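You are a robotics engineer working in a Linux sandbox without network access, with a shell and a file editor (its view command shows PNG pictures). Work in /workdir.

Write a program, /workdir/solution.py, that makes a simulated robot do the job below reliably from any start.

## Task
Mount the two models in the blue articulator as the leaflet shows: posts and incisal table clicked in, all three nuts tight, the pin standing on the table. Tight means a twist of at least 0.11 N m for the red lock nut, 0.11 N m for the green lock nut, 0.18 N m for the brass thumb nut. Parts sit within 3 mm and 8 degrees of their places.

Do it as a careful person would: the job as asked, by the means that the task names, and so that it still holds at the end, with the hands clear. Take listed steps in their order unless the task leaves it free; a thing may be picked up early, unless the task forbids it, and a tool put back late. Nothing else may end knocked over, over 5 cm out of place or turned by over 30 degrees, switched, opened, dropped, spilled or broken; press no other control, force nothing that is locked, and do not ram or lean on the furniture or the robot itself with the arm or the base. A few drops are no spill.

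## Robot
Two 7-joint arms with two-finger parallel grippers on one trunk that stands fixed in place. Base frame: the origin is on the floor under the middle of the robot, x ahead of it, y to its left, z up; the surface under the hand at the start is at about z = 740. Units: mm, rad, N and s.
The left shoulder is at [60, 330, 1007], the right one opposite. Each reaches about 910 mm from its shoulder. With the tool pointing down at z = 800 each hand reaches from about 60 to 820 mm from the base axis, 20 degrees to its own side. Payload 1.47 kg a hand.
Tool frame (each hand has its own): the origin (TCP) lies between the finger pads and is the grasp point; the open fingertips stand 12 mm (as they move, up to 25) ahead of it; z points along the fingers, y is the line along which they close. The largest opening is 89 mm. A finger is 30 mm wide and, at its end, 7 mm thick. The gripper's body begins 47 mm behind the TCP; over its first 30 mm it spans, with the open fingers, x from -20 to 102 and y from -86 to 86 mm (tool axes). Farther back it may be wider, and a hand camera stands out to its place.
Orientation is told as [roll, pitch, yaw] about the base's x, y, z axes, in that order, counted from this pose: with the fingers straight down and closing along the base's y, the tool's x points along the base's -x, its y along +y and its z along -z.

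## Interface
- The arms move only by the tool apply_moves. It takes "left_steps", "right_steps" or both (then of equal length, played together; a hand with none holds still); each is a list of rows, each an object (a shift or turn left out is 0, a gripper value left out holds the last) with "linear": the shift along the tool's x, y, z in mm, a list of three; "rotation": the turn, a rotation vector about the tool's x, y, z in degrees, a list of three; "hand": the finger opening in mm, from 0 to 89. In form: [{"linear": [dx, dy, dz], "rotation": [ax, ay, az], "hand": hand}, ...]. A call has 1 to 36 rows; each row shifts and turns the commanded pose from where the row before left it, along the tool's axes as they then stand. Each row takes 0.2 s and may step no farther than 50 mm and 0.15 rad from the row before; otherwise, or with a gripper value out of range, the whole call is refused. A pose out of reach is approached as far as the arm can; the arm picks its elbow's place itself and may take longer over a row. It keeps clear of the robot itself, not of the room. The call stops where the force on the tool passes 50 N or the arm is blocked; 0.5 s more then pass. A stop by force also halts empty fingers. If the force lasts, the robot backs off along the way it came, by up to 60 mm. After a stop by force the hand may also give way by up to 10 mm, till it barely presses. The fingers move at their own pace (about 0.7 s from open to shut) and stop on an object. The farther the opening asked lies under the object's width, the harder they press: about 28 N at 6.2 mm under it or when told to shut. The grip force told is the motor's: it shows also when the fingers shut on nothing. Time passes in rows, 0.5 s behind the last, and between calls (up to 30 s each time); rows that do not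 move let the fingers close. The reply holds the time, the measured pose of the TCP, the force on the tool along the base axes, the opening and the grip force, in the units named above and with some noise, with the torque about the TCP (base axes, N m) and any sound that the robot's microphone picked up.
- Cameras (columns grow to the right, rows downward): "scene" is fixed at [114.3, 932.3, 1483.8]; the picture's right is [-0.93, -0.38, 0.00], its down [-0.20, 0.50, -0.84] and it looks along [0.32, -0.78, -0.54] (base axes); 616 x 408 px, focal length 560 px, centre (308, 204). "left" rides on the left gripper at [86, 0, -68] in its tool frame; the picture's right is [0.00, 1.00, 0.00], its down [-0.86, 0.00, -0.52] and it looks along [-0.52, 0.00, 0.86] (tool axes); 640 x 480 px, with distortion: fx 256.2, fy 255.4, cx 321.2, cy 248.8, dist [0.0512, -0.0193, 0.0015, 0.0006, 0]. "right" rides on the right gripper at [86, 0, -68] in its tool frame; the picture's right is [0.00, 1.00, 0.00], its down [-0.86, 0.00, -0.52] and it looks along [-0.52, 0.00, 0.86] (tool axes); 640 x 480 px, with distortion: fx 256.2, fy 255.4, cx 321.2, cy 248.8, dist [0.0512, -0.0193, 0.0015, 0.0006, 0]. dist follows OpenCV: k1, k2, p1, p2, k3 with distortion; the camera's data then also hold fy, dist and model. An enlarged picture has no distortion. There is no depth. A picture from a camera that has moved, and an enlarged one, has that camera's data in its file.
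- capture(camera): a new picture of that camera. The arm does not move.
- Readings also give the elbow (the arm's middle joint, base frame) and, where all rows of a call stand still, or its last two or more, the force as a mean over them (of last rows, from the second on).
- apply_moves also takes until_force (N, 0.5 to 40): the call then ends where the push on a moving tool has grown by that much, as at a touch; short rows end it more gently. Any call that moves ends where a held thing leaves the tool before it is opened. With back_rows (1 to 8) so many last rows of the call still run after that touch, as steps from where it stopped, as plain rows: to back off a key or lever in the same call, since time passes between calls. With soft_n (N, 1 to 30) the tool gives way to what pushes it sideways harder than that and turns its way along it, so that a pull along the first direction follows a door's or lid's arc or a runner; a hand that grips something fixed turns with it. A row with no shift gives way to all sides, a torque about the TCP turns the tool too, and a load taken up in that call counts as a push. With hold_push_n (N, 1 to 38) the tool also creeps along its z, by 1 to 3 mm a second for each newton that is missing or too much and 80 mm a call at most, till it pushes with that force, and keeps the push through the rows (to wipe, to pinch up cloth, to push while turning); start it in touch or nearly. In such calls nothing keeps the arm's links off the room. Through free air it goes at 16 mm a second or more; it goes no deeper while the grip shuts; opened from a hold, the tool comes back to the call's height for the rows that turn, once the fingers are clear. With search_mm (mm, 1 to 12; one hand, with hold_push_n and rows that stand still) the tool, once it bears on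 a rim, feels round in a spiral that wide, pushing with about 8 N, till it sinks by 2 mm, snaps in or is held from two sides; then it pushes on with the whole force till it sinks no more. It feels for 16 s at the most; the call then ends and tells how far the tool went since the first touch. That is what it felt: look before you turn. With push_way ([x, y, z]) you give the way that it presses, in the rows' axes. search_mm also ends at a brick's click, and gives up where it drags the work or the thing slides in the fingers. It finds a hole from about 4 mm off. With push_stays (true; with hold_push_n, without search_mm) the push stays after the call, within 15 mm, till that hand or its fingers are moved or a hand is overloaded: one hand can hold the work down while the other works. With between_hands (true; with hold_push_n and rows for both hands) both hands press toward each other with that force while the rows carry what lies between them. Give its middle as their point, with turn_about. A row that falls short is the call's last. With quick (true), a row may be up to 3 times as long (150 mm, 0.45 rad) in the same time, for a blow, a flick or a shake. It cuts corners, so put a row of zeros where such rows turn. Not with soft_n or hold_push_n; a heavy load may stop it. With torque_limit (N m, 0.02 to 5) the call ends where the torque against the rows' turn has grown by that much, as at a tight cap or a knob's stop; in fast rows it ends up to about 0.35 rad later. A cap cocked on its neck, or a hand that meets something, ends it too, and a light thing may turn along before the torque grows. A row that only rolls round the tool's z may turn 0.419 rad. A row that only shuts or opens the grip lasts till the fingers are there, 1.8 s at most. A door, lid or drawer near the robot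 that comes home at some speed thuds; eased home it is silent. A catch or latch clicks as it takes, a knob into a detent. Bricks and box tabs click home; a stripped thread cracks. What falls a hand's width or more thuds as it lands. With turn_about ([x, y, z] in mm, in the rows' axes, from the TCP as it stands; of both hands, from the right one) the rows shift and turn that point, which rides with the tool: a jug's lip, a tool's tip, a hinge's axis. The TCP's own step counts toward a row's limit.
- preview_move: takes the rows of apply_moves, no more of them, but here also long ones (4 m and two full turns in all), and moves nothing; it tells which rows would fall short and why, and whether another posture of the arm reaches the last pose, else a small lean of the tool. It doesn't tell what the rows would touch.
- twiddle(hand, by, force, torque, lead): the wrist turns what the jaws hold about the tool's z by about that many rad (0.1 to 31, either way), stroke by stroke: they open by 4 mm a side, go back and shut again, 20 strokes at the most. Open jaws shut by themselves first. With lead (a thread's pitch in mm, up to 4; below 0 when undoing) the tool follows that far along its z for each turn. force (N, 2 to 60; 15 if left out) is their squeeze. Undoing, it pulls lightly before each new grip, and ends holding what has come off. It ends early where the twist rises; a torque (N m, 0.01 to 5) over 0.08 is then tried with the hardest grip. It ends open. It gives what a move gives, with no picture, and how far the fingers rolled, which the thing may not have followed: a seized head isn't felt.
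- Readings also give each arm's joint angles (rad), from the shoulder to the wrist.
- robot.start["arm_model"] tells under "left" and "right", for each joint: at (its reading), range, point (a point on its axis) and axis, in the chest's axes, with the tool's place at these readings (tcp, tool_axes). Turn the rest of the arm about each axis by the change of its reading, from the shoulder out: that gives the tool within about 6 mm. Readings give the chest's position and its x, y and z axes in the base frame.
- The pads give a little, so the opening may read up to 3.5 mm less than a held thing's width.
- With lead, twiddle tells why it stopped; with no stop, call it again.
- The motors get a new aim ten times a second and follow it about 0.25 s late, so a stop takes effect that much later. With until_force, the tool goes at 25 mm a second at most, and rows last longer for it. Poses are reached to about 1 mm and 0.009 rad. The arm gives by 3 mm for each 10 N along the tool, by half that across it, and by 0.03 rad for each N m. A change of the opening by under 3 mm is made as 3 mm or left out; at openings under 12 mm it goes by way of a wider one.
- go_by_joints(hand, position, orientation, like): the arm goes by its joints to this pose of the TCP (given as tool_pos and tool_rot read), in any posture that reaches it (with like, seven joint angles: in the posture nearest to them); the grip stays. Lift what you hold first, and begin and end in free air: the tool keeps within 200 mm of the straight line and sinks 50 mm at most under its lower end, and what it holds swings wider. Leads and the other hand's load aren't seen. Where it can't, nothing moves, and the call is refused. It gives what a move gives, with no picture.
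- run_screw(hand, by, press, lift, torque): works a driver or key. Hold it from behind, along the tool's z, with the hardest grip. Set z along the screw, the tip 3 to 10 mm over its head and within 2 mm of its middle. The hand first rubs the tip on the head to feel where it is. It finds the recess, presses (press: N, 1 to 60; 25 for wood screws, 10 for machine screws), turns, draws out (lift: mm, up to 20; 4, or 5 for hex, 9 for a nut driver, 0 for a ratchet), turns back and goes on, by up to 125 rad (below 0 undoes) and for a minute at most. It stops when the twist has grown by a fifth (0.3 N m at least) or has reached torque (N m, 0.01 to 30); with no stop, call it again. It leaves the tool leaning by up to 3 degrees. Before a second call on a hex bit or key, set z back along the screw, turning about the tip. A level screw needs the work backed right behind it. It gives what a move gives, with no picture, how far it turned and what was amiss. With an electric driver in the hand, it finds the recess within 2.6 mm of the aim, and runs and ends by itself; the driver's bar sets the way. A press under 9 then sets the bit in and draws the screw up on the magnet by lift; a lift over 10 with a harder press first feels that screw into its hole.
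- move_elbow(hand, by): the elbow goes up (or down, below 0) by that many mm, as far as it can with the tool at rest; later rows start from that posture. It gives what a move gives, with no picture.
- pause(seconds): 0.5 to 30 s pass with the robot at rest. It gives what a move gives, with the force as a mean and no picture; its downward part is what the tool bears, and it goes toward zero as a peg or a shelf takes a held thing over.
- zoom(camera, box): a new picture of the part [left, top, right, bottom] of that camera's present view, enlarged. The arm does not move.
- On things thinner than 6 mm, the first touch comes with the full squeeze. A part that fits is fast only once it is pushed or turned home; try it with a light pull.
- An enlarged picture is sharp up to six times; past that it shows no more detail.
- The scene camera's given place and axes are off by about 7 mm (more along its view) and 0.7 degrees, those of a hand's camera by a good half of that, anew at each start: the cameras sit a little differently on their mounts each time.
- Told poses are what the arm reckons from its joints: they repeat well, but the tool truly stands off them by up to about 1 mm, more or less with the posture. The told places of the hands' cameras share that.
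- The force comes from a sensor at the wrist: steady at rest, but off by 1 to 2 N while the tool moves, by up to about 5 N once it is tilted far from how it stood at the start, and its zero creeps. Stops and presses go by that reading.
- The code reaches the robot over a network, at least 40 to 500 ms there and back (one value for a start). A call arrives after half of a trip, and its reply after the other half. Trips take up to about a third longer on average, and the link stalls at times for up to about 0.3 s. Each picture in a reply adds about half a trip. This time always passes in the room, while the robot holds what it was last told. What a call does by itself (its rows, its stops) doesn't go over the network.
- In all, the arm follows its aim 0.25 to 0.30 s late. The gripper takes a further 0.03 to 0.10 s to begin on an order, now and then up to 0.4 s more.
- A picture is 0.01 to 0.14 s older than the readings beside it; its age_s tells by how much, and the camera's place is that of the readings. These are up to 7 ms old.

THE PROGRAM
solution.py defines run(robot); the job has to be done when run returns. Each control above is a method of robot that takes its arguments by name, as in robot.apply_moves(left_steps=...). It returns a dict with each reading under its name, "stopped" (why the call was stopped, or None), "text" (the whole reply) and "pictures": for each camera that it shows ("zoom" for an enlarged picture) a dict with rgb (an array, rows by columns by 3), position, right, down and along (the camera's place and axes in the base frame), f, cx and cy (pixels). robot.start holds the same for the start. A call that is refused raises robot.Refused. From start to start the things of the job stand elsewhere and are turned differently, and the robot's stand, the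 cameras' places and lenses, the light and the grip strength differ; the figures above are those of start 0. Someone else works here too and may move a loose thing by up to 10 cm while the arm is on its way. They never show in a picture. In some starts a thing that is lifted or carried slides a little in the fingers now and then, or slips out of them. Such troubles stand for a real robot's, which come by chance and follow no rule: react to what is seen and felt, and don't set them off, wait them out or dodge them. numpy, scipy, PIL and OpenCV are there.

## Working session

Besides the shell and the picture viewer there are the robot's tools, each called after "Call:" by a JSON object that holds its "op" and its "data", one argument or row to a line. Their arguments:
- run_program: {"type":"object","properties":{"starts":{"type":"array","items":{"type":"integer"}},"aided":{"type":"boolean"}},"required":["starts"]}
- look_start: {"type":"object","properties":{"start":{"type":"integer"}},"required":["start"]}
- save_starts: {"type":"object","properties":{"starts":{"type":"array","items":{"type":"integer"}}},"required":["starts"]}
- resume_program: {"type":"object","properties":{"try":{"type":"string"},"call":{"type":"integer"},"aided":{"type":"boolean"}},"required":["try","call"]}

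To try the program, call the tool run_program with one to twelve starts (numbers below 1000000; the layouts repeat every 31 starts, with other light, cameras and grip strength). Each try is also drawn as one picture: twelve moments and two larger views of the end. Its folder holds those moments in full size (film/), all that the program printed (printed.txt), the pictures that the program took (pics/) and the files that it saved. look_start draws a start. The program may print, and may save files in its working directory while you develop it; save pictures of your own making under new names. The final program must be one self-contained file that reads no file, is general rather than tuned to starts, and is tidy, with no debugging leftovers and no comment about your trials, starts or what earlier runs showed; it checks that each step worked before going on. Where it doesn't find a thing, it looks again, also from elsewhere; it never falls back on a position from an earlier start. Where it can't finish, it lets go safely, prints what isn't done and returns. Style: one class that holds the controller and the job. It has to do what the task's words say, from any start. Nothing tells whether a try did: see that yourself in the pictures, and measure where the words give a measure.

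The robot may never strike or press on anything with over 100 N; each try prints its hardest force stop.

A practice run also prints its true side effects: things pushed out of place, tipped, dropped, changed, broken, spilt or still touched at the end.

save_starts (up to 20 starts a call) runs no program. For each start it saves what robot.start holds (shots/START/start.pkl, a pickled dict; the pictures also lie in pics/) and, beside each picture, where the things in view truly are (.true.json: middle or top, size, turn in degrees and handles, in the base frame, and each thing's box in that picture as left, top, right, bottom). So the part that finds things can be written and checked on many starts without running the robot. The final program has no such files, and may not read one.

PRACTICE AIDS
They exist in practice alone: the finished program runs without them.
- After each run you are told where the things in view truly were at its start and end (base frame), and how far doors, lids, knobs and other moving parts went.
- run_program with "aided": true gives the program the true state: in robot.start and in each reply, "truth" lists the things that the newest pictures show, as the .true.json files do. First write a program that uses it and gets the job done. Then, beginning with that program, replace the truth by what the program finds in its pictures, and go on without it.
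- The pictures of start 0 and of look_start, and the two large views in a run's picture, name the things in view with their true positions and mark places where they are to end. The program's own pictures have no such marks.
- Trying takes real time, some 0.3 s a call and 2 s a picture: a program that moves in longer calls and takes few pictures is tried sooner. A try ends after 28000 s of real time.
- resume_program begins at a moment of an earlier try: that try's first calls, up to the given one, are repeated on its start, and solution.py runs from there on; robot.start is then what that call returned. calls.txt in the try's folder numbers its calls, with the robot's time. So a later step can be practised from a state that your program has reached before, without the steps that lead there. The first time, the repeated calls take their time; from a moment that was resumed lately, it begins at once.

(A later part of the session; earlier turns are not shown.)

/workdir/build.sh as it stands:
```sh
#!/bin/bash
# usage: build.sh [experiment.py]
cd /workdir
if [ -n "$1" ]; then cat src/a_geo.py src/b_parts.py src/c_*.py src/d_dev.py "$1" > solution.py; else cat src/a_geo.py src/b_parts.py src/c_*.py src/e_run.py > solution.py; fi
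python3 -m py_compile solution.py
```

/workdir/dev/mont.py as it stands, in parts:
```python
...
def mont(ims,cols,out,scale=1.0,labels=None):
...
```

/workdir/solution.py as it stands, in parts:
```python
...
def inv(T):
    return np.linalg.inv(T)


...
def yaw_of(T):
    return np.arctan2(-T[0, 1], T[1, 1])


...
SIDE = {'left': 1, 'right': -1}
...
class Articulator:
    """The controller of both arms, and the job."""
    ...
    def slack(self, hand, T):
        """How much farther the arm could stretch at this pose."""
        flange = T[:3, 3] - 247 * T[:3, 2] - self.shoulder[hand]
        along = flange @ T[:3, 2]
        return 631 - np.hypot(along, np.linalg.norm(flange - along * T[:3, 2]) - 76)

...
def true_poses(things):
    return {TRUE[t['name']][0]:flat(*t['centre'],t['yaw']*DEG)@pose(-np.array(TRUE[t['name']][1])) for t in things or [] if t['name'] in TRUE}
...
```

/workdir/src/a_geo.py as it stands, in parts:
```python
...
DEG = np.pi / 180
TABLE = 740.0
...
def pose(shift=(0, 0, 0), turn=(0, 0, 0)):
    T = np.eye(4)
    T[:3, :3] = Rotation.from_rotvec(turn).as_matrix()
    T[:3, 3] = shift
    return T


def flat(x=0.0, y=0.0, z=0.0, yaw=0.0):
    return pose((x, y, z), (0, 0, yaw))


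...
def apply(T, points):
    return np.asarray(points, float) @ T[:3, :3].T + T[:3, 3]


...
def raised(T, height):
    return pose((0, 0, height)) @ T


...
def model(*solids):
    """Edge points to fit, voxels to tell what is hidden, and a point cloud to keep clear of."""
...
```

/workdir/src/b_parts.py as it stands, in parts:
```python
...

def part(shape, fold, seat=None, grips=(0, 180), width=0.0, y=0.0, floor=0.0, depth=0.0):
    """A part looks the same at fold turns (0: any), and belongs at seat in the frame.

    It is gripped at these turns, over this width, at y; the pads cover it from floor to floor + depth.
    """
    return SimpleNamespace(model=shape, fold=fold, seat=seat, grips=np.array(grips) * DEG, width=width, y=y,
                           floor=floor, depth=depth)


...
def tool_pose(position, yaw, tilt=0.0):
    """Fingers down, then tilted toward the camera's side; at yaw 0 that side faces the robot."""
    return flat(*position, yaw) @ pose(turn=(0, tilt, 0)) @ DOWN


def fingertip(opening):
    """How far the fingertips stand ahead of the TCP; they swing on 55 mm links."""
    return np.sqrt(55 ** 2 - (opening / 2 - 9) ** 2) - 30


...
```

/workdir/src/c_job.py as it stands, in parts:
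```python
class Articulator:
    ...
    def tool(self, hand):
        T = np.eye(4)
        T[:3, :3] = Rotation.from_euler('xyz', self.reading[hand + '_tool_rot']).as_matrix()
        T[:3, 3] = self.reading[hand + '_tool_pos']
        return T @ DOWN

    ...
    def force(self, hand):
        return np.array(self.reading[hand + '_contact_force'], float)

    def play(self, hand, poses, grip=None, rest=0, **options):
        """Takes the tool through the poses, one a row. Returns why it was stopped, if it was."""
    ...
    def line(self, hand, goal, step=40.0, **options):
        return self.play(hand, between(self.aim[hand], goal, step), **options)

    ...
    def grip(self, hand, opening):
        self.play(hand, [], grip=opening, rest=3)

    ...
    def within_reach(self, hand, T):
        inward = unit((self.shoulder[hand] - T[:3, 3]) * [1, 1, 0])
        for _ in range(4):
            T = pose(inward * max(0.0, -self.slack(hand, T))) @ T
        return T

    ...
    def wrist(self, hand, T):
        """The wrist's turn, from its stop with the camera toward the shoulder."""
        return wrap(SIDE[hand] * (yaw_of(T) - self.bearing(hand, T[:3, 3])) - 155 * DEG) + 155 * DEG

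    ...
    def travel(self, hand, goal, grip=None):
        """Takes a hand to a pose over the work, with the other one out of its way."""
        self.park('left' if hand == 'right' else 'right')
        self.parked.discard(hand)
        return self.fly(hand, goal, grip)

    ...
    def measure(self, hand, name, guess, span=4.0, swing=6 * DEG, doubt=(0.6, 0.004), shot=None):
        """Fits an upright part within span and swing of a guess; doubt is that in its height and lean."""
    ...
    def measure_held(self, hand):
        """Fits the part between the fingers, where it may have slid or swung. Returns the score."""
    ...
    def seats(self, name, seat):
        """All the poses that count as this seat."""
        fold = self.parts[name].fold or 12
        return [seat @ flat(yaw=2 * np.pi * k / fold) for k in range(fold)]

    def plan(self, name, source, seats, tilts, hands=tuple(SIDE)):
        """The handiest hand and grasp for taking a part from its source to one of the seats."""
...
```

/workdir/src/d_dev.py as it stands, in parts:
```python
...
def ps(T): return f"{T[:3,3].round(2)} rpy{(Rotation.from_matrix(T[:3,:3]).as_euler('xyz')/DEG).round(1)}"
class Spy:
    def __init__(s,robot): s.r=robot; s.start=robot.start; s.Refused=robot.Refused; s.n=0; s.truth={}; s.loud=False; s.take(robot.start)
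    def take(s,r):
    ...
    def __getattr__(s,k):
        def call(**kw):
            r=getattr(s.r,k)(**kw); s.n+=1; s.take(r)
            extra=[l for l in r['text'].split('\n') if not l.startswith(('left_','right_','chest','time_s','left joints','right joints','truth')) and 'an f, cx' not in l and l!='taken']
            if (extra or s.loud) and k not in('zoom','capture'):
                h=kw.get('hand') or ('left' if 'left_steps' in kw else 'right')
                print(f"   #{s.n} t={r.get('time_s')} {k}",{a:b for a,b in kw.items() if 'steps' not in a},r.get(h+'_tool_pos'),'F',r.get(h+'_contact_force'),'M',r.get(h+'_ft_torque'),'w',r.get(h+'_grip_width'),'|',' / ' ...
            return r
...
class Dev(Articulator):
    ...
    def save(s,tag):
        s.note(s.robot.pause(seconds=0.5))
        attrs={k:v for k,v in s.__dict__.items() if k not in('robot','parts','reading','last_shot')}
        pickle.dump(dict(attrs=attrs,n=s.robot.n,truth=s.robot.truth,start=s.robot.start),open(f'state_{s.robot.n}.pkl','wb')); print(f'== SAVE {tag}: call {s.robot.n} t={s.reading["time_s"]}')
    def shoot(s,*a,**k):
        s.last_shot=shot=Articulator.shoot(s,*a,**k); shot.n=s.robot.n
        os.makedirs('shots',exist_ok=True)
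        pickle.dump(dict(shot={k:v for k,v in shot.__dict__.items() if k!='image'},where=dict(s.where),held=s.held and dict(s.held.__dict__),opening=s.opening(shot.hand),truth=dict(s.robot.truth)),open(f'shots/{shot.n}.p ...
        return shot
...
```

```bash
cd /workdir; ls runs/007_start0/pics | head -80 | tr '\n' ' '; grep -n "stop" runs/007_start0/printed.txt | cut -c1-500 | sed -n '8,14p'; cat dev/mont.py; sed -n 30,40p runs/007_start0/calls.txt | cut -c1-200
```

```text
000_left.json 000_left.png 000_right.json 000_right.png 000_scene.json 000_scene.png 004_zoom.json 004_zoom.png 007_zoom.json 007_zoom.png 009_zoom.json 009_zoom.png 012_zoom.json 012_zoom.png 014_zoom.json 014_zoom.png 018_zoom.json 018_zoom.png 021_zoom.json 021_zoom.png 024_zoom.json 024_zoom.png 026_zoom.json 026_zoom.png 029_zoom.json 029_zoom.png 034_zoom.json 034_zoom.png 040_zoom.json 040_zoom.png 047_zoom.json 047_zoom.png 054_zoom.json 054_zoom.png 055_zoom.json 055_zoom.png 070_zoom.json 070_zoom.png 071_zoom.json 071_zoom.png 075_zoom.json 075_zoom.png 081_zoom.json 081_zoom.png 089_zoom.json 089_zoom.png 096_zoom.json 096_zoom.png 097_zoom.json 097_zoom.png 111_zoom.json 111_zoom.png 112_zoom.json 112_zoom.png 117_zoom.json 117_zoom.png 123_zoom.json 123_zoom.png 131_zoom.json 131_zoom.png 138_zoom.json 138_zoom.png 139_zoom.json 139_zoom.png 153_zoom.json 153_zoom.png 154_zoom.json 154_zoom.png 157_zoom.json 157_zoom.png 163_zoom.json 163_zoom.png 171_zoom.json 171_zoom.png 178_zoom.json 178_zoom.png 179_zoom.json 179_zoom.png 190_zoom.json 190_zoom.png 120:   #164 t=333.8 apply_moves {} [730.6, -72.3, 790.3] F [-0.4, 0.0, 1.2] M [-0.02, 0.08, 0.0] w 8.4 | stops so far: 1, the hardest at 50 N / stopped in row 1 (right hand): the force on the tool passed its limit at 50 N (the readings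 are from after the stop); the commanded pose is now the measured one
121:   #165 t=335.2 apply_moves {} [728.0, -76.2, 813.8] F [0.1, 0.2, -0.5] M [-0.01, 0.04, 0.01] w 8.4 | stops so far: 1, the hardest at 50 N
123:   #167 t=339.1 apply_moves {} [573.2, -58.4, 879.0] F [-0.1, 0.3, -0.3] M [-0.02, 0.01, 0.02] w 8.4 | stops so far: 1, the hardest at 50 N
127:   #170 t=341.8 apply_moves {} [575.9, -59.0, 844.6] F [-0.3, 0.1, -0.3] M [0.01, -0.01, 0.02] w 8.4 | stops so far: 1, the hardest at 50 N
128:   #171 t=343.2 apply_moves {} [575.9, -58.9, 844.6] F [-0.2, 0.3, -0.3] M [-0.01, -0.01, 0.01] w 8.4 | stops so far: 1, the hardest at 50 N
129:   #172 t=344.6 apply_moves {} [575.8, -59.2, 845.4] F [-0.1, 0.1, -0.4] M [0.0, 0.0, 0.01] w 8.4 | stops so far: 1, the hardest at 50 N
130:   #173 t=348.6 apply_moves {'until_force': 5} [576.4, -59.7, 831.6] F [0.1, 0.2, 0.3] M [0.0, 0.03, 0.01] w 0.0 | stops so far: 1, the hardest at 50 N / stopped in row 14 (right hand): the held thing left the tool; the commanded pose is now the measured one
import sys,pickle,numpy as np,cv2
from PIL import Image
def mont(ims,cols,out,scale=1.0,labels=None):
    h=max(i.shape[0] for i in ims);w=max(i.shape[1] for i in ims)
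    rows=(len(ims)+cols-1)//cols
    W=np.zeros((rows*h,cols*w,3),np.uint8)
    for k,i in enumerate(ims):
        i=np.ascontiguousarray(i).copy()
        if labels: cv2.putText(i,str(labels[k]),(5,22),cv2.FONT_HERSHEY_SIMPLEX,0.7,(255,255,0),2)
        W[k//cols*h:k//cols*h+i.shape[0],k%cols*w:k%cols*w+i.shape[1]]=i
    if scale!=1: W=cv2.resize(W,None,fx=scale,fy=scale,interpolation=cv2.INTER_AREA)
    Image.fromarray(W).save(out)
30 72.2 s apply_moves
31 72.5 s zoom
32 76.1 s apply_moves
33 79.5 s apply_moves
34 83.1 s apply_moves
35 86.5 s apply_moves
36 86.8 s zoom
37 89.9 s apply_moves
38 93.5 s apply_moves
39 96.5 s apply_moves
40 100.2 s apply_moves
```

View /workdir/runs/007_start0/film.png

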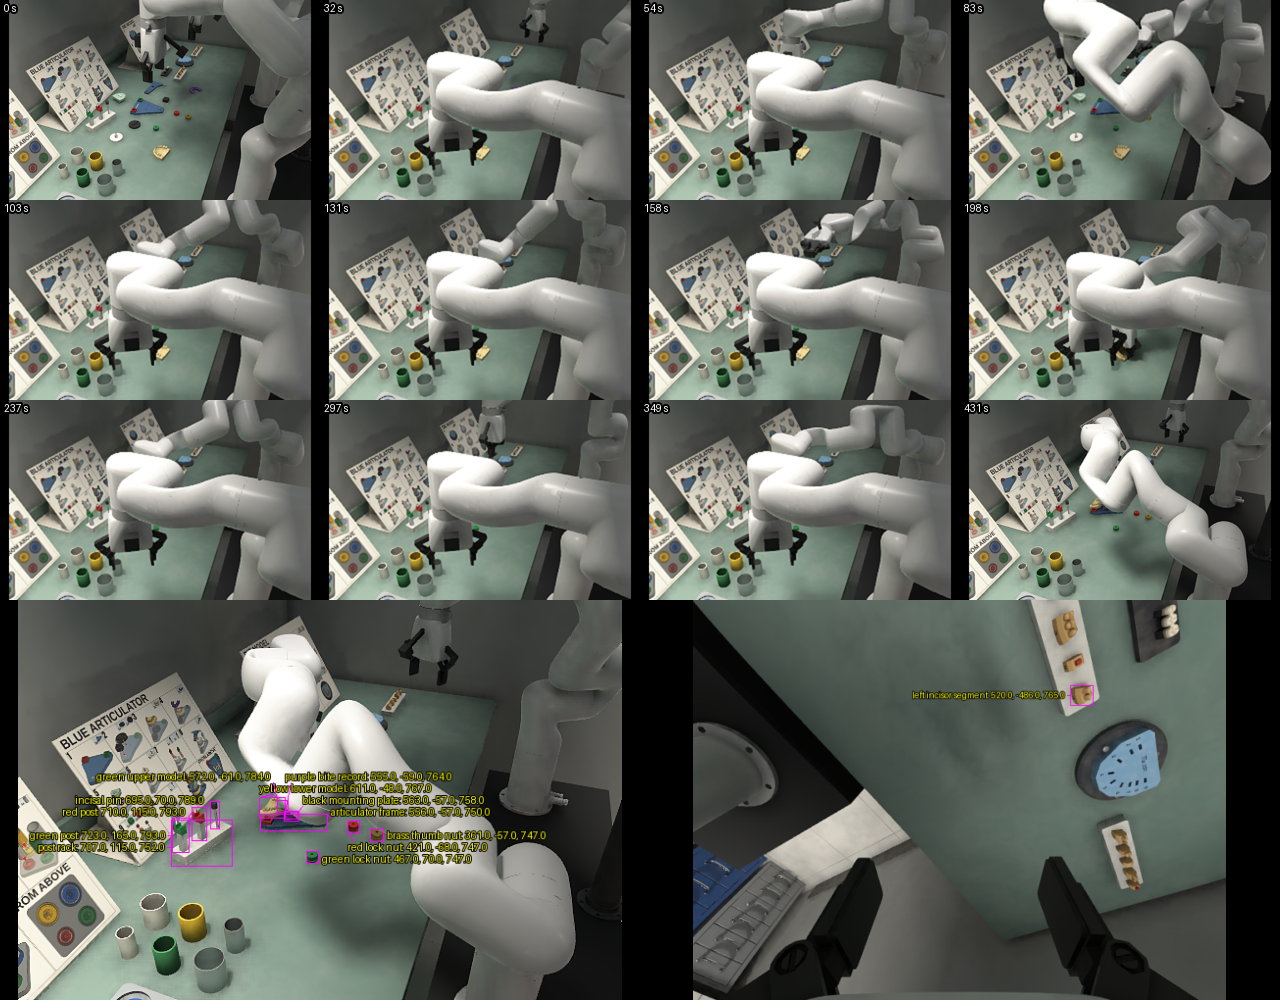

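```bash
cd /workdir; cat > dev/pics.py <<'EOF'
import sys,glob,os,numpy as np
sys.path.insert(0,'/workdir/dev')
from mont import mont
from PIL import Image
def zoom_map(run):
    calls=[l.split() for l in open(run+'/calls.txt') if l.strip() and l.split()[0].isdigit()]
    ns=[int(c[0]) for c in calls if c[3]=='zoom']
    fs=sorted(glob.glob(run+'/pics/*_zoom.png'),key=lambda f:int(os.path.basename(f).split('_')[0]))
    return dict(zip(ns[len(ns)-len(fs):],fs))
def load(f,g=.75):
    a=np.array(Image.open(f).convert('RGB')).astype(float); return np.clip(255*(a/np.percentile(a,99.5))**g,0,255).astype(np.uint8)
if __name__=='__main__':
    run=glob.glob('/workdir/runs/%03d_*'%int(sys.argv[1]))[0]; ns=sys.argv[2:]; zm=zoom_map(run); ims=[]
    for n in ns:
        if n.startswith('o'): ims.append(np.array(Image.open(glob.glob(run+'/ov/%04d_*'%int(n[1:]))[0])))
        else: ims.append(load(zm[int(n)]))
    cols=1 if len(ims)==1 else 2 if len(ims)<=4 else 3 if len(ims)<=9 else 4
    mont(ims,cols,'/tmp/m.png',min(1,1400/640/cols),ns)
EOF
python3 dev/pics.py 7 36 69 105 197
```

```text
(no output)
```

View /tmp/m.png

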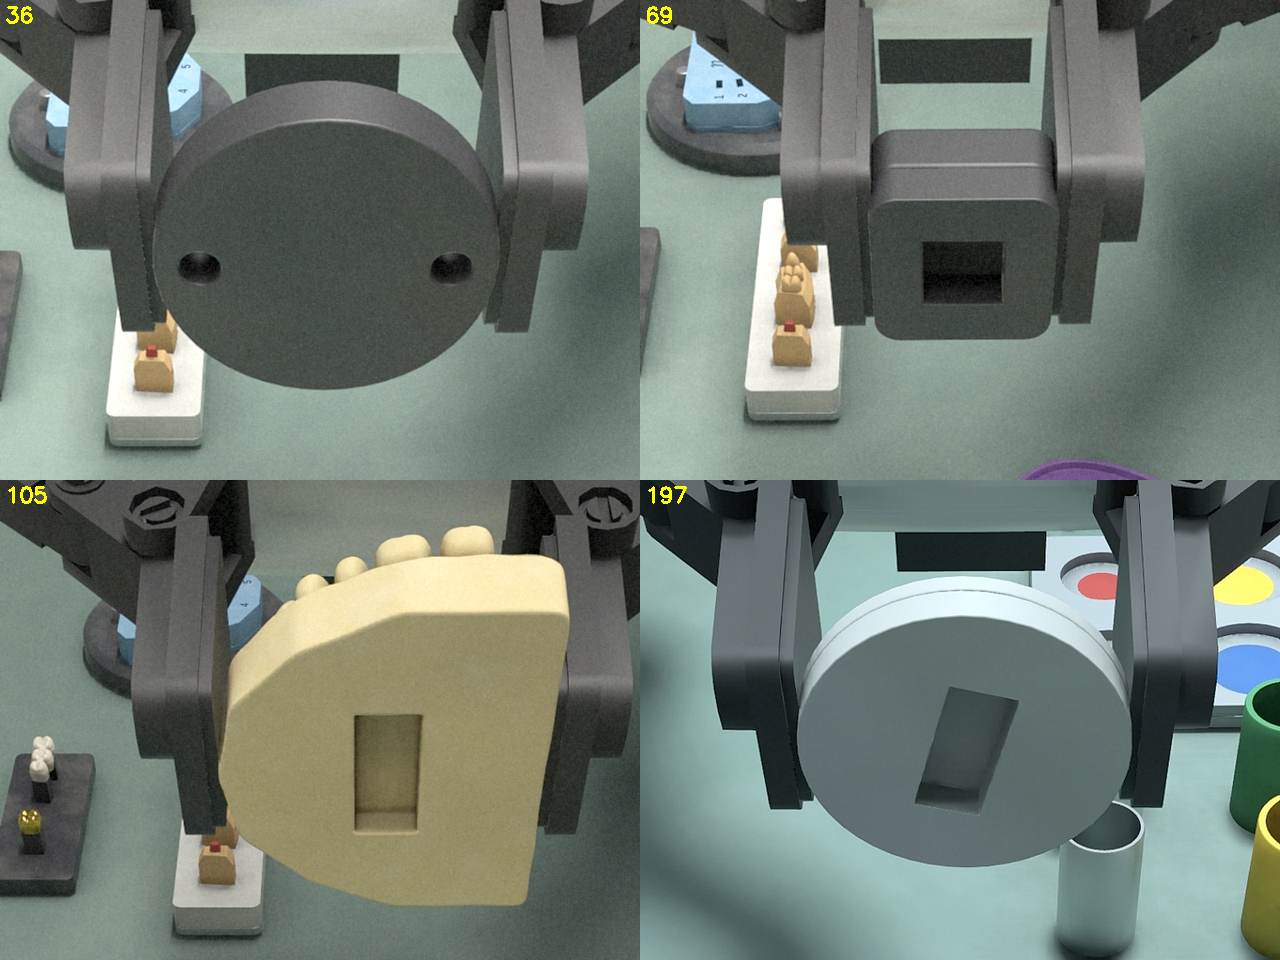

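```bash
cd /workdir
sed -i 's/grips=(0, 180), width/grips=(90, 270), width/' src/b_parts.py
python3 - <<'EOF'
import re
s=open('/workdir/src/d_dev.py').read()
s=s.replace("and 'an f, cx' not in l and l!='taken']","and 'an f, cx' not in l and l!='taken' and not l.startswith('stops so far')]")
s=s.replace("' / '.join(extra)[:420])","' / '.join(extra).replace('the commanded pose now lies on the row','@').split('@')[0].replace('the force on the tool changed by as much as was asked','TOUCH')[:520])")
s=s.replace("h=kw.get('hand') or ('left' if 'left_steps' in kw else 'right')","h=s.h=kw.get('hand') or ('left' if 'left_steps' in kw else 'right' if 'right_steps' in kw else getattr(s,'h'))")
s=s.replace("s.loud=False; s.take","s.loud=False; s.h='right'; s.take")
s=s.replace("{k}\",{a:b for a,b in kw.items() if 'steps' not in a}","{k.replace('apply_moves','')}\",*[f'{a}={b}' for a,b in kw.items() if 'steps' not in a]")
open('/workdir/src/d_dev.py','w').write(s)
EOF
cat > dev/e2.py <<'EOF'
def run(robot):
    s=Dev(robot,'/workdir/runs/007_start0/state_23.pkl'); h='right'
    F=s.where['frame']
    goal=F@tool_pose((-46,50,13.5+fingertip(23)),270*DEG)
    s.travel(h,raised(goal,60),36)
    s.robot.loud=True
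    s.line(h,goal,5,until_force=6,rest=1); s.grip(h,0)
    s.line(h,pose((-20,0,0))@s.aim[h],2,until_force=20,rest=3)
    s.line(h,pose((-20,0,0))@s.aim[h],2,until_force=20,rest=3)
    s.line(h,raised(s.aim[h],10),1,until_force=15,rest=3)
    s.line(h,raised(s.aim[h],-12),1,until_force=5,rest=3)
    s.line(h,pose((-30,0,0))@s.aim[h],2,until_force=20,rest=3)
    s.grip(h,36); s.line(h,raised(s.aim[h],60),10,rest=2); s.grip(h,89)
    s.shoot(h,apply(F,s.parts['frame'].model.corners),60)
EOF
./build.sh dev/e2.py
```

```text
(no output)
```

Call:
{"op": "resume_program", "data": {
  "try": "007_start0",
  "call": 23,
  "aided": true
}}

```text
start 0: the program ran to its end; ended at 91 s after 12 calls; force stops 0; side effects: none; picture: runs/008_start0/film.png
truly, at the start (base frame, mm): articulator frame middle [556.0, -57.0, 750.0], turned -84.0 degrees; incisal pin middle [695.0, 70.0, 789.0], turned -105.0 degrees; black mounting plate middle [565.0, 76.0, 746.0], turned -110.0 degrees; white mounting plate middle [596.0, 182.0, 755.0], turned -55.0 degrees; yellow lower model middle [397.0, 199.0, 752.0], turned 79.0 degrees; purple bite record middle [401.0, -307.0, 744.0], turned 52.0 degrees; green upper model middle [722.0, -86.0, 754.0], turned -23.0 degrees; upper arm middle [618.0, -245.0, 748.0], turned 172.0 degrees; red post middle [710.0, 115.0, 793.0], turned -105.0 degrees; red lock nut middle [421.0, -68.0, 747.0], turned 64.0 degrees; green post middle [723.0, 165.0, 793.0], turned -105.0 degrees; green lock nut middle [467.0, 70.0, 747.0], turned 162.0 degrees; incisal table middle [506.0, -157.0, 747.0], turned -2.0 degrees; brass thumb nut middle [361.0, -57.0, 747.0], turned 157.0 degrees; small steel ring middle [499.0,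 345.0, 767.0], turned -90.0 degrees; premolar die middle [519.0, -384.0, 763.0], turned -90.0 degrees
truly, at the end (base frame, mm): articulator frame middle [490.0, -60.0, 750.0], turned -84.0 degrees; incisal pin middle [695.0, 70.0, 789.0], turned -105.0 degrees; black mounting plate middle [565.0, 76.0, 746.0], turned -110.0 degrees; white mounting plate middle [596.0, 182.0, 755.0], turned -55.0 degrees; yellow lower model middle [397.0, 199.0, 752.0], turned 79.0 degrees; purple bite record middle [401.0, -307.0, 744.0], turned 52.0 degrees; green upper model middle [722.0, -86.0, 754.0], turned -23.0 degrees; upper arm middle [618.0, -245.0, 748.0], turned 172.0 degrees; red post middle [710.0, 115.0, 793.0], turned -105.0 degrees; red lock nut middle [406.0, -69.0, 747.0], turned 62.0 degrees; green post middle [723.0, 165.0, 793.0], turned -105.0 degrees; green lock nut middle [467.0, 70.0, 747.0], turned 162.0 degrees; incisal table middle [506.0, -157.0, 747.0], turned -2.0 degrees; brass thumb nut middle [361.0, -57.0, 747.0], turned 157.0 degrees; post rack middle [707.0, 115.0, 752.0], turned -105.0 degrees; large steel ring middle [499.0, 425.0, 767.0], turned -90.0 degrees
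   #25 t=64.7  until_force=6 [607.5, -6.3, 779.4] F [0.1, 0.2, 0.2] M [-0.03, 0.03, 0.0] w 36.0 | 
   #26 t=66.3  [607.5, -5.8, 779.6] F [-0.2, 1.6, 0.7] M [-0.05, 0.07, -0.03] w 22.9 | 
   #27 t=69.7  until_force=20 [589.0, -7.7, 779.6] F [2.7, 0.1, 0.3] M [-0.02, 0.09, 0.11] w 22.9 | 
   #28 t=73.2  until_force=20 [569.2, -7.7, 779.6] F [2.1, 0.2, 0.4] M [-0.04, 0.07, 0.13] w 22.9 | 
   #29 t=76.6  until_force=15 [567.4, -6.7, 787.5] F [-0.6, -0.1, -5.0] M [0.24, -0.07, -0.02] w 23.2 | 
   #30 t=80.4  until_force=5 [567.5, -5.7, 779.6] F [-0.2, 2.0, 3.8] M [-0.14, 0.03, 0.0] w 22.9 | 
   #31 t=84.8  until_force=20 [540.1, -7.9, 779.2] F [4.2, 0.2, 1.3] M [0.03, -0.13, 0.19] w 22.9 | 
   #32 t=86.4  [537.3, -6.8, 777.4] F [0.1, 0.3, 0.2] M [-0.03, 0.02, 0.0] w 35.6 | 
   #33 t=88.8  [537.4, -6.2, 836.7] F [0.0, -0.1, 0.0] M [0.02, 0.0, 0.0] w 35.6 | 
   #34 t=90.6  [537.3, -6.3, 836.5] F [0.0, -0.1, -0.1] M [0.03, 0.0, 0.0] w 88.7 |
```

```bash
cd /workdir
cat > dev/reach1.py <<'EOF'
import sys,json,glob,pickle
sys.path.insert(0,'/workdir')
from solution import *
class R: Refused=Exception
def load(k):
    r=R(); r.start=pickle.load(open(f'/workdir/shots/{k}/start.pkl','rb')); th={}
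    for f in glob.glob(f'/workdir/shots/{k}/**/*.true.json',recursive=True):
        d=json.load(open(f)); d=d['things'] if isinstance(d,dict) else d
        for t in d: th[t['name']]=t
    return r,th
if __name__=='__main__':
  for k in range(16):
    r,th=load(k); a=Articulator(r); W=true_poses(th.values())
    if 'frame' not in W: print(k,'no frame'); continue
    F=W['frame']; out=[]
    for x,y in ((46,60.2),(-46,60.2),(0,0)):
        T=F@tool_pose((x,y,94+26+10),0)
        out.append('/'.join(f'{a.slack(h,T):5.0f}' for h in SIDE))
    near=sorted((round(cKDTree(apply(F,a.parts['frame'].model.cloud)[:,:2]).query(apply(T,a.parts[n].model.cloud)[:,:2])[0].min()),n,apply(inv(F),T[:3,3])[:2].round().tolist()) for n,T in W.items() if n!='frame')
    print(k,F[:2,3].round(),round(yaw_of(F)/DEG),out,len(W),near[:4])
EOF
export OMP_NUM_THREADS=1; python3 dev/reach1.py
```

```text
0 [562. -56.] -84 ['  -12/   82', '   47/   51', '   63/  123'] 14 [(49, 'black plate', [-131.0, 16.0]), (51, 'red nut', [-3.0, -142.0]), (55, 'incisal table', [94.0, -67.0]), (63, 'upper model', [45.0, 156.0])]
1 [ 704. -184.] -94 [' -201/  -10', ' -152/  -34', ' -126/   36'] 14 [(69, 'white plate', [-102.0, -118.0]), (70, 'upper arm', [165.0, 70.0]), (90, 'red nut', [117.0, -102.0]), (91, 'black plate', [30.0, -194.0])]
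2 [672.  51.] -92 ['  -49/  -51', '  -17/  -98', '   24/  -24'] 14 [(36, 'red nut', [-28.0, -124.0]), (50, 'upper model', [87.0, 136.0]), (52, 'white plate', [-102.0, -69.0]), (81, 'pin', [-140.0, 97.0])]
3 [ 722. -276.] -91 [' -273/  -24', ' -216/  -32', ' -198/   32'] 14 [(44, 'brass nut', [-53.0, -121.0]), (53, 'upper arm', [167.0, 61.0]), (99, 'green nut', [37.0, -186.0]), (113, 'upper model', [-161.0, -118.0])]
4 [634.   8.] -89 ['  -36/   -2', '    6/  -44', '   38/   30'] 14 [(23, 'upper model', [-30.0, -133.0]), (33, 'brass nut', [78.0, 106.0]), (36, 'pin', [-103.0, 67.0]), (66, 'red nut', [-51.0, 143.0])]
5 [569. -93.] -92 ['  -40/   97', '   11/   60', '   35/  133'] 14 [(31, 'incisal table', [107.0, 66.0]), (63, 'pin', [-62.0, 134.0]), (71, 'red nut', [88.0, -119.0]), (71, 'red post', [-109.0, 130.0])]
6 [ 573. -116.] -99 ['  -57/  108', '  -13/   65', '   17/  138'] 14 [(28, 'incisal table', [-18.0, 110.0]), (36, 'black plate', [119.0, 19.0]), (68, 'bite record', [105.0, 148.0]), (78, 'upper model', [-161.0, -1.0])]
7 [607. -82.] -87 ['  -62/   53', '   -8/   23', '   12/   94'] 14 [(47, 'red nut', [99.0, -22.0]), (54, 'upper model', [-136.0, 7.0]), (69, 'black plate', [-1.0, -174.0]), (78, 'pin', [-68.0, 149.0])]
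8 [ 619. -138.] -85 [' -106/   55', '  -46/   35', '  -32/  104'] 14 [(52, 'brass nut', [22.0, 131.0]), (55, 'green nut', [110.0, -18.0]), (58, 'red nut', [28.0, -146.0]), (61, 'pin', [-109.0, 107.0])]
9 [635. -25.] -98 ['  -52/   20', '  -18/  -29', '   21/   46'] 14 [(25, 'green nut', [-51.0, 103.0]), (46, 'upper model', [24.0, -161.0]), (64, 'upper arm', [178.0, 90.0]), (87, 'pin', [-143.0, 104.0])]
10 [ 615. -133.] -89 [' -100/   61', '  -44/   35', '  -25/  106'] 14 [(28, 'upper model', [-42.0, -132.0]), (35, 'red nut', [-102.0, 11.0]), (55, 'incisal table', [28.0, 135.0]), (61, 'green nut', [-43.0, 138.0])]
11 [ 565. -207.] -83 [' -112/  118', '  -42/  109', '  -39/  174'] 14 [(57, 'upper arm', [178.0, 36.0]), (61, 'red nut', [-49.0, -143.0]), (70, 'white plate', [35.0, 159.0]), (84, 'pin', [-150.0, 40.0])]
12 [ 559. -172.] -89 ['  -85/  123', '  -23/  100', '  -11/  170'] 14 [(54, 'brass nut', [45.0, 133.0]), (54, 'upper arm', [179.0, 30.0]), (94, 'red nut', [-135.0, 137.0]), (101, 'incisal table', [30.0, -195.0])]
13 [621.  11.] -96 ['  -22/   16', '   12/  -35', '   51/   40'] 14 [(30, 'bite record', [-1.0, 131.0]), (33, 'white plate', [-80.0, 119.0]), (56, 'upper model', [-130.0, -21.0]), (69, 'green nut', [-81.0, -126.0])]
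14 [668. -14.] -94 ['  -75/  -19', '  -39/  -63', '   -2/   12'] 14 [(39, 'upper model', [-120.0, -16.0]), (54, 'red nut', [10.0, -143.0]), (62, 'brass nut', [117.0, -25.0]), (87, 'incisal table', [90.0, 161.0])]
15 [667. -25.] -104 ['  -76/   -2', '  -52/  -57', '   -6/   17'] 14 [(29, 'upper arm', [160.0, 36.0]), (53, 'bite record', [49.0, -151.0]), (92, 'brass nut', [119.0, -108.0]), (92, 'pin', [-141.0, -26.0])]
```

```bash
cd /workdir; cat > dev/x.py <<'EOF'
def xpick(s,name,tilts=(0,8,16,24,32),hands=('left','right')):
    p=s.parts[name]; seat=s.where['frame']@p.seat
    pl=s.plan(name,s.where[name],s.seats(name,seat),tilts,hands); h=pl.hand
    print('PLAN',name,h,round(pl.cost,1),ps(s.where[name]@pl.grasp))
    s.travel(h,s.within_reach(h,raised(s.where[name]@pl.grasp,75)),89)
    rack=name in('green post','red post','pin')
    T,sc,_=s.measure(h,name,s.where[name],6,doubt=(.6,.03) if rack else (.6,.004)); 
    T=s.where[name]=T if rack else flat(*T[:2,3],TABLE,yaw_of(T))
    goal=T@pl.grasp
    s.line(h,raised(goal,30),grip=p.width+12,rest=1); s.robot.loud=True; s.line(h,goal,5,until_force=6,rest=1); s.grip(h,0)
    s.held=SimpleNamespace(name=name,pose=inv(s.tool(h))@T)
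    s.line(h,raised(goal,40),10,rest=1); s.robot.loud=False
    s.measure_held(h)
    return pl
def xtouch(s,pl,start=9,over=60):
    h=pl.hand; name=s.held.name
    s.travel(h,s.within_reach(h,raised(pl.seat@pl.grasp,over)))
    s.measure_held(h)
    F,sc,_=s.measure(h,'frame',s.where['frame'],3,0); F=flat(*F[:2,3],TABLE,yaw_of(F)); seat=pl.seat=F@inv(s.where['frame'])@pl.seat; s.where['frame']=F
    goal=seat@inv(s.held.pose)
    s.line(h,raised(goal,start+6),15,rest=1)
    s.robot.loud=True
    s.line(h,raised(goal,-8),1.5,until_force=5)
    xrel(s,pl,'touch')
def xrel(s,pl,tag):
    h=pl.hand; T=inv(pl.seat)@s.tool(h)@s.held.pose
    print(tag,ps(T),s.force(h)); return T[2,3]
def xpush(s,pl,n,**k):
    h=pl.hand
    s.play(h,[],rest=10,hold_push_n=n,push_way=(-s.aim[h][2,:3]).tolist(),**k); s.aim[h]=s.tool(h); return xrel(s,pl,'pushed')
def xrelease(s,pl,up=25):
    h=pl.hand; name=s.held.name; p=s.parts[name]
    s.where[name]=s.tool(h)@s.held.pose
    s.grip(h,p.width+8); s.held=None; s.robot.loud=False
    s.line(h,raised(s.aim[h],up),10); s.line(h,s.within_reach(h,raised(s.aim[h],40)),grip=89,rest=2)
    F=s.measure(h,'frame',s.where['frame'],3,0)[0]; s.where['frame']=flat(*F[:2,3],TABLE,yaw_of(F))
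    s.where[name]=s.measure(h,name,s.where[name],3,doubt=(1.5,.02))[0]
    s.save(name)
EOF
cat dev/x.py > dev/e3.py; cat >> dev/e3.py <<'EOF'
def run(robot):
    s=Dev(robot,'/workdir/runs/007_start0/state_90.pkl')
    for name in ('lower model','bite record','upper model','white plate'):
        pl=xpick(s,name); xtouch(s,pl); z=xpush(s,pl,8); h=pl.hand
        if name=='white plate' and z>2.5:
            s.line(h,raised(s.aim[h],15),5); s.robot.loud=False
            pl.seat=pl.seat@flat(yaw=SIDE[h]*np.pi/2*(1 if s.wrist(h,s.aim[h])<160*DEG else -1))
            xtouch(s,pl); xpush(s,pl,8)
        xrelease(s,pl)
    for name in ('green post','red post'):
        pl=xpick(s,name); xtouch(s,pl,20); xpush(s,pl,10); xpush(s,pl,36); xrelease(s,pl,35)
EOF
./build.sh dev/e3.py
```

```text
(no output)
```

Call:
{"op": "resume_program", "data": {
  "try": "007_start0",
  "call": 90,
  "aided": true
}}

```text
start 0: the program crashed; ended at 364 s after 101 calls; force stops 0; side effects: ar post green is still touched; picture: runs/009_start0/film.png
truly, at the start (base frame, mm): articulator frame middle [556.0, -57.0, 750.0], turned -84.0 degrees; incisal pin middle [695.0, 70.0, 789.0], turned -105.0 degrees; black mounting plate middle [565.0, 76.0, 746.0], turned -110.0 degrees; white mounting plate middle [596.0, 182.0, 755.0], turned -55.0 degrees; yellow lower model middle [397.0, 199.0, 752.0], turned 79.0 degrees; purple bite record middle [401.0, -307.0, 744.0], turned 52.0 degrees; green upper model middle [722.0, -86.0, 754.0], turned -23.0 degrees; upper arm middle [618.0, -245.0, 748.0], turned 172.0 degrees; red post middle [710.0, 115.0, 793.0], turned -105.0 degrees; red lock nut middle [421.0, -68.0, 747.0], turned 64.0 degrees; green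 post middle [723.0, 165.0, 793.0], turned -105.0 degrees; green lock nut middle [467.0, 70.0, 747.0], turned 162.0 degrees; incisal table middle [506.0, -157.0, 747.0], turned -2.0 degrees; brass thumb nut middle [361.0, -57.0, 747.0], turned 157.0 degrees; small steel ring middle [499.0, 345.0, 767.0], turned -90.0 degrees; premolar die middle [519.0, -384.0, 763.0], turned -90.0 degrees
truly, at the end (base frame, mm): articulator frame middle [556.0, -57.0, 750.0], turned -84.0 degrees; incisal pin middle [695.0, 70.0, 789.0], turned -105.0 degrees; black mounting plate middle [563.0, -57.0, 758.0], turned 96.0 degrees; white mounting plate middle [564.0, -57.0, 824.0], turned 97.0 degrees; yellow lower model middle [562.0, -57.0, 772.0], turned -84.0 degrees; purple bite record middle [559.0, -57.0, 784.0], turned -83.0 degrees; green upper model middle [563.0, -57.0, 800.0], turned -84.0 degrees; upper arm middle [618.0, -245.0, 748.0], turned 172.0 degrees; red post middle [710.0, 115.0, 793.0], turned -105.0 degrees; green post middle [648.0, -25.0, 889.0], turned -89.0 degrees; green lock nut middle [467.0, 70.0, 747.0], turned 162.0 degrees; post rack middle [707.0, 116.0, 752.0], turned -105.0 degrees; leaflet middle [887.0, 15.0, 873.0], turned -90.0 degrees; left incisor segment middle [520.0, -486.0, 765.0], turned -90.0 degrees; bridge die middle [519.0, -452.0, 763.0], turned -90.0 degrees; three-tooth segment middle [520.0, -418.0, 765.0], turned -90.0 degrees
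the shoulder); short by 19.0 mm and 0.017 rad)
   #185 t=357.6  [647.5, -15.4, 943.6] F [0.0, 0.4, -0.6] M [-0.06, 0.0, -0.01] w 13.9 | left hand out of reach, approached as far as the arm can: row 1 (row 1: joint 1 at its end (1 is at the shoulder); short by 33.0 mm and 0.035 rad)
  #186 held green post 0.61 change [ 0.16 -0.04  0.1 ] rpy[-0.1 -0.1  0. ] w=13.9
  #187 measure frame 0.73 [562.2  -56.99 740.42] rpy[  0.2  -0.1 -83.8] d=[-0.2 -0.3  0.4] (0.1s)
   #188 t=359.5  [646.4, -18.2, 938.4] F [0.0, 0.6, -0.6] M [-0.09, 0.01, 0.0] w 13.9 | left hand out of reach, approached as far as the arm can: row 1 (row 1: joint 1 at its end (1 is at the shoulder); short by 9.0 mm and 0.0 rad)
   #189 t=362.1  until_force=5 [645.4, -22.6, 928.2] F [0.3, 0.6, -1.0] M [-0.09, 0.04, -0.01] w 13.9 | left hand out of reach, approached as far as the arm can: row 9 (row 9: joint 1 at its end (1 is at the shoulder); short by 4.0 mm and 0.0 rad)
   #190 t=363.2  until_force=5 [644.2, -25.0, 923.5] F [0.2, 0.4, -0.5] M [-0.05, 0.04, -0.01] w 13.9 | left hand out of reach, approached as far as the arm can: row 1 (row 1: joint 1 at its end (1 is at the shoulder); short by 39.0 mm and 0.017 rad)
Traceback (most recent call last):
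  File "solution.py", line 867, in run
    pl=xpick(s,name); xtouch(s,pl,20); xpush(s,pl,10); xpush(s,pl,36); xrelease(s,pl,35)
                      ~~~~~~^^^^^^^^^
  File "solution.py", line 841, in xtouch
    s.line(h,raised(goal,-8),1.5,until_force=5)
    ~~~~~~^^^^^^^^^^^^^^^^^^^^^^^^^^^^^^^^^^^^^
  File "solution.py", line 527, in line
    return self.play(hand, between(self.aim[hand], goal, step), **options)
           ~~~~~~~~~^^^^^^^^^^^^^^^^^^^^^^^^^^^^^^^^^^^^^^^^^^^^^^^^^^^^^^
  File "solution.py", line 518, in play
    stopped = self.note(self.robot.apply_moves(**{hand + '_steps': rows}, **options))['stopped']
                        ~~~~~~~~~~~~~~~~~~~~~~^^^^^^^^^^^^^^^^^^^^^^^^^^^^^^^^^^^^^^
  File "solution.py", line 777, in call
    r=getattr(s.r,k)(**kw); s.n+=1; s.take(r)
Refused: row 1 steps farther than a row can; nothing moved
```

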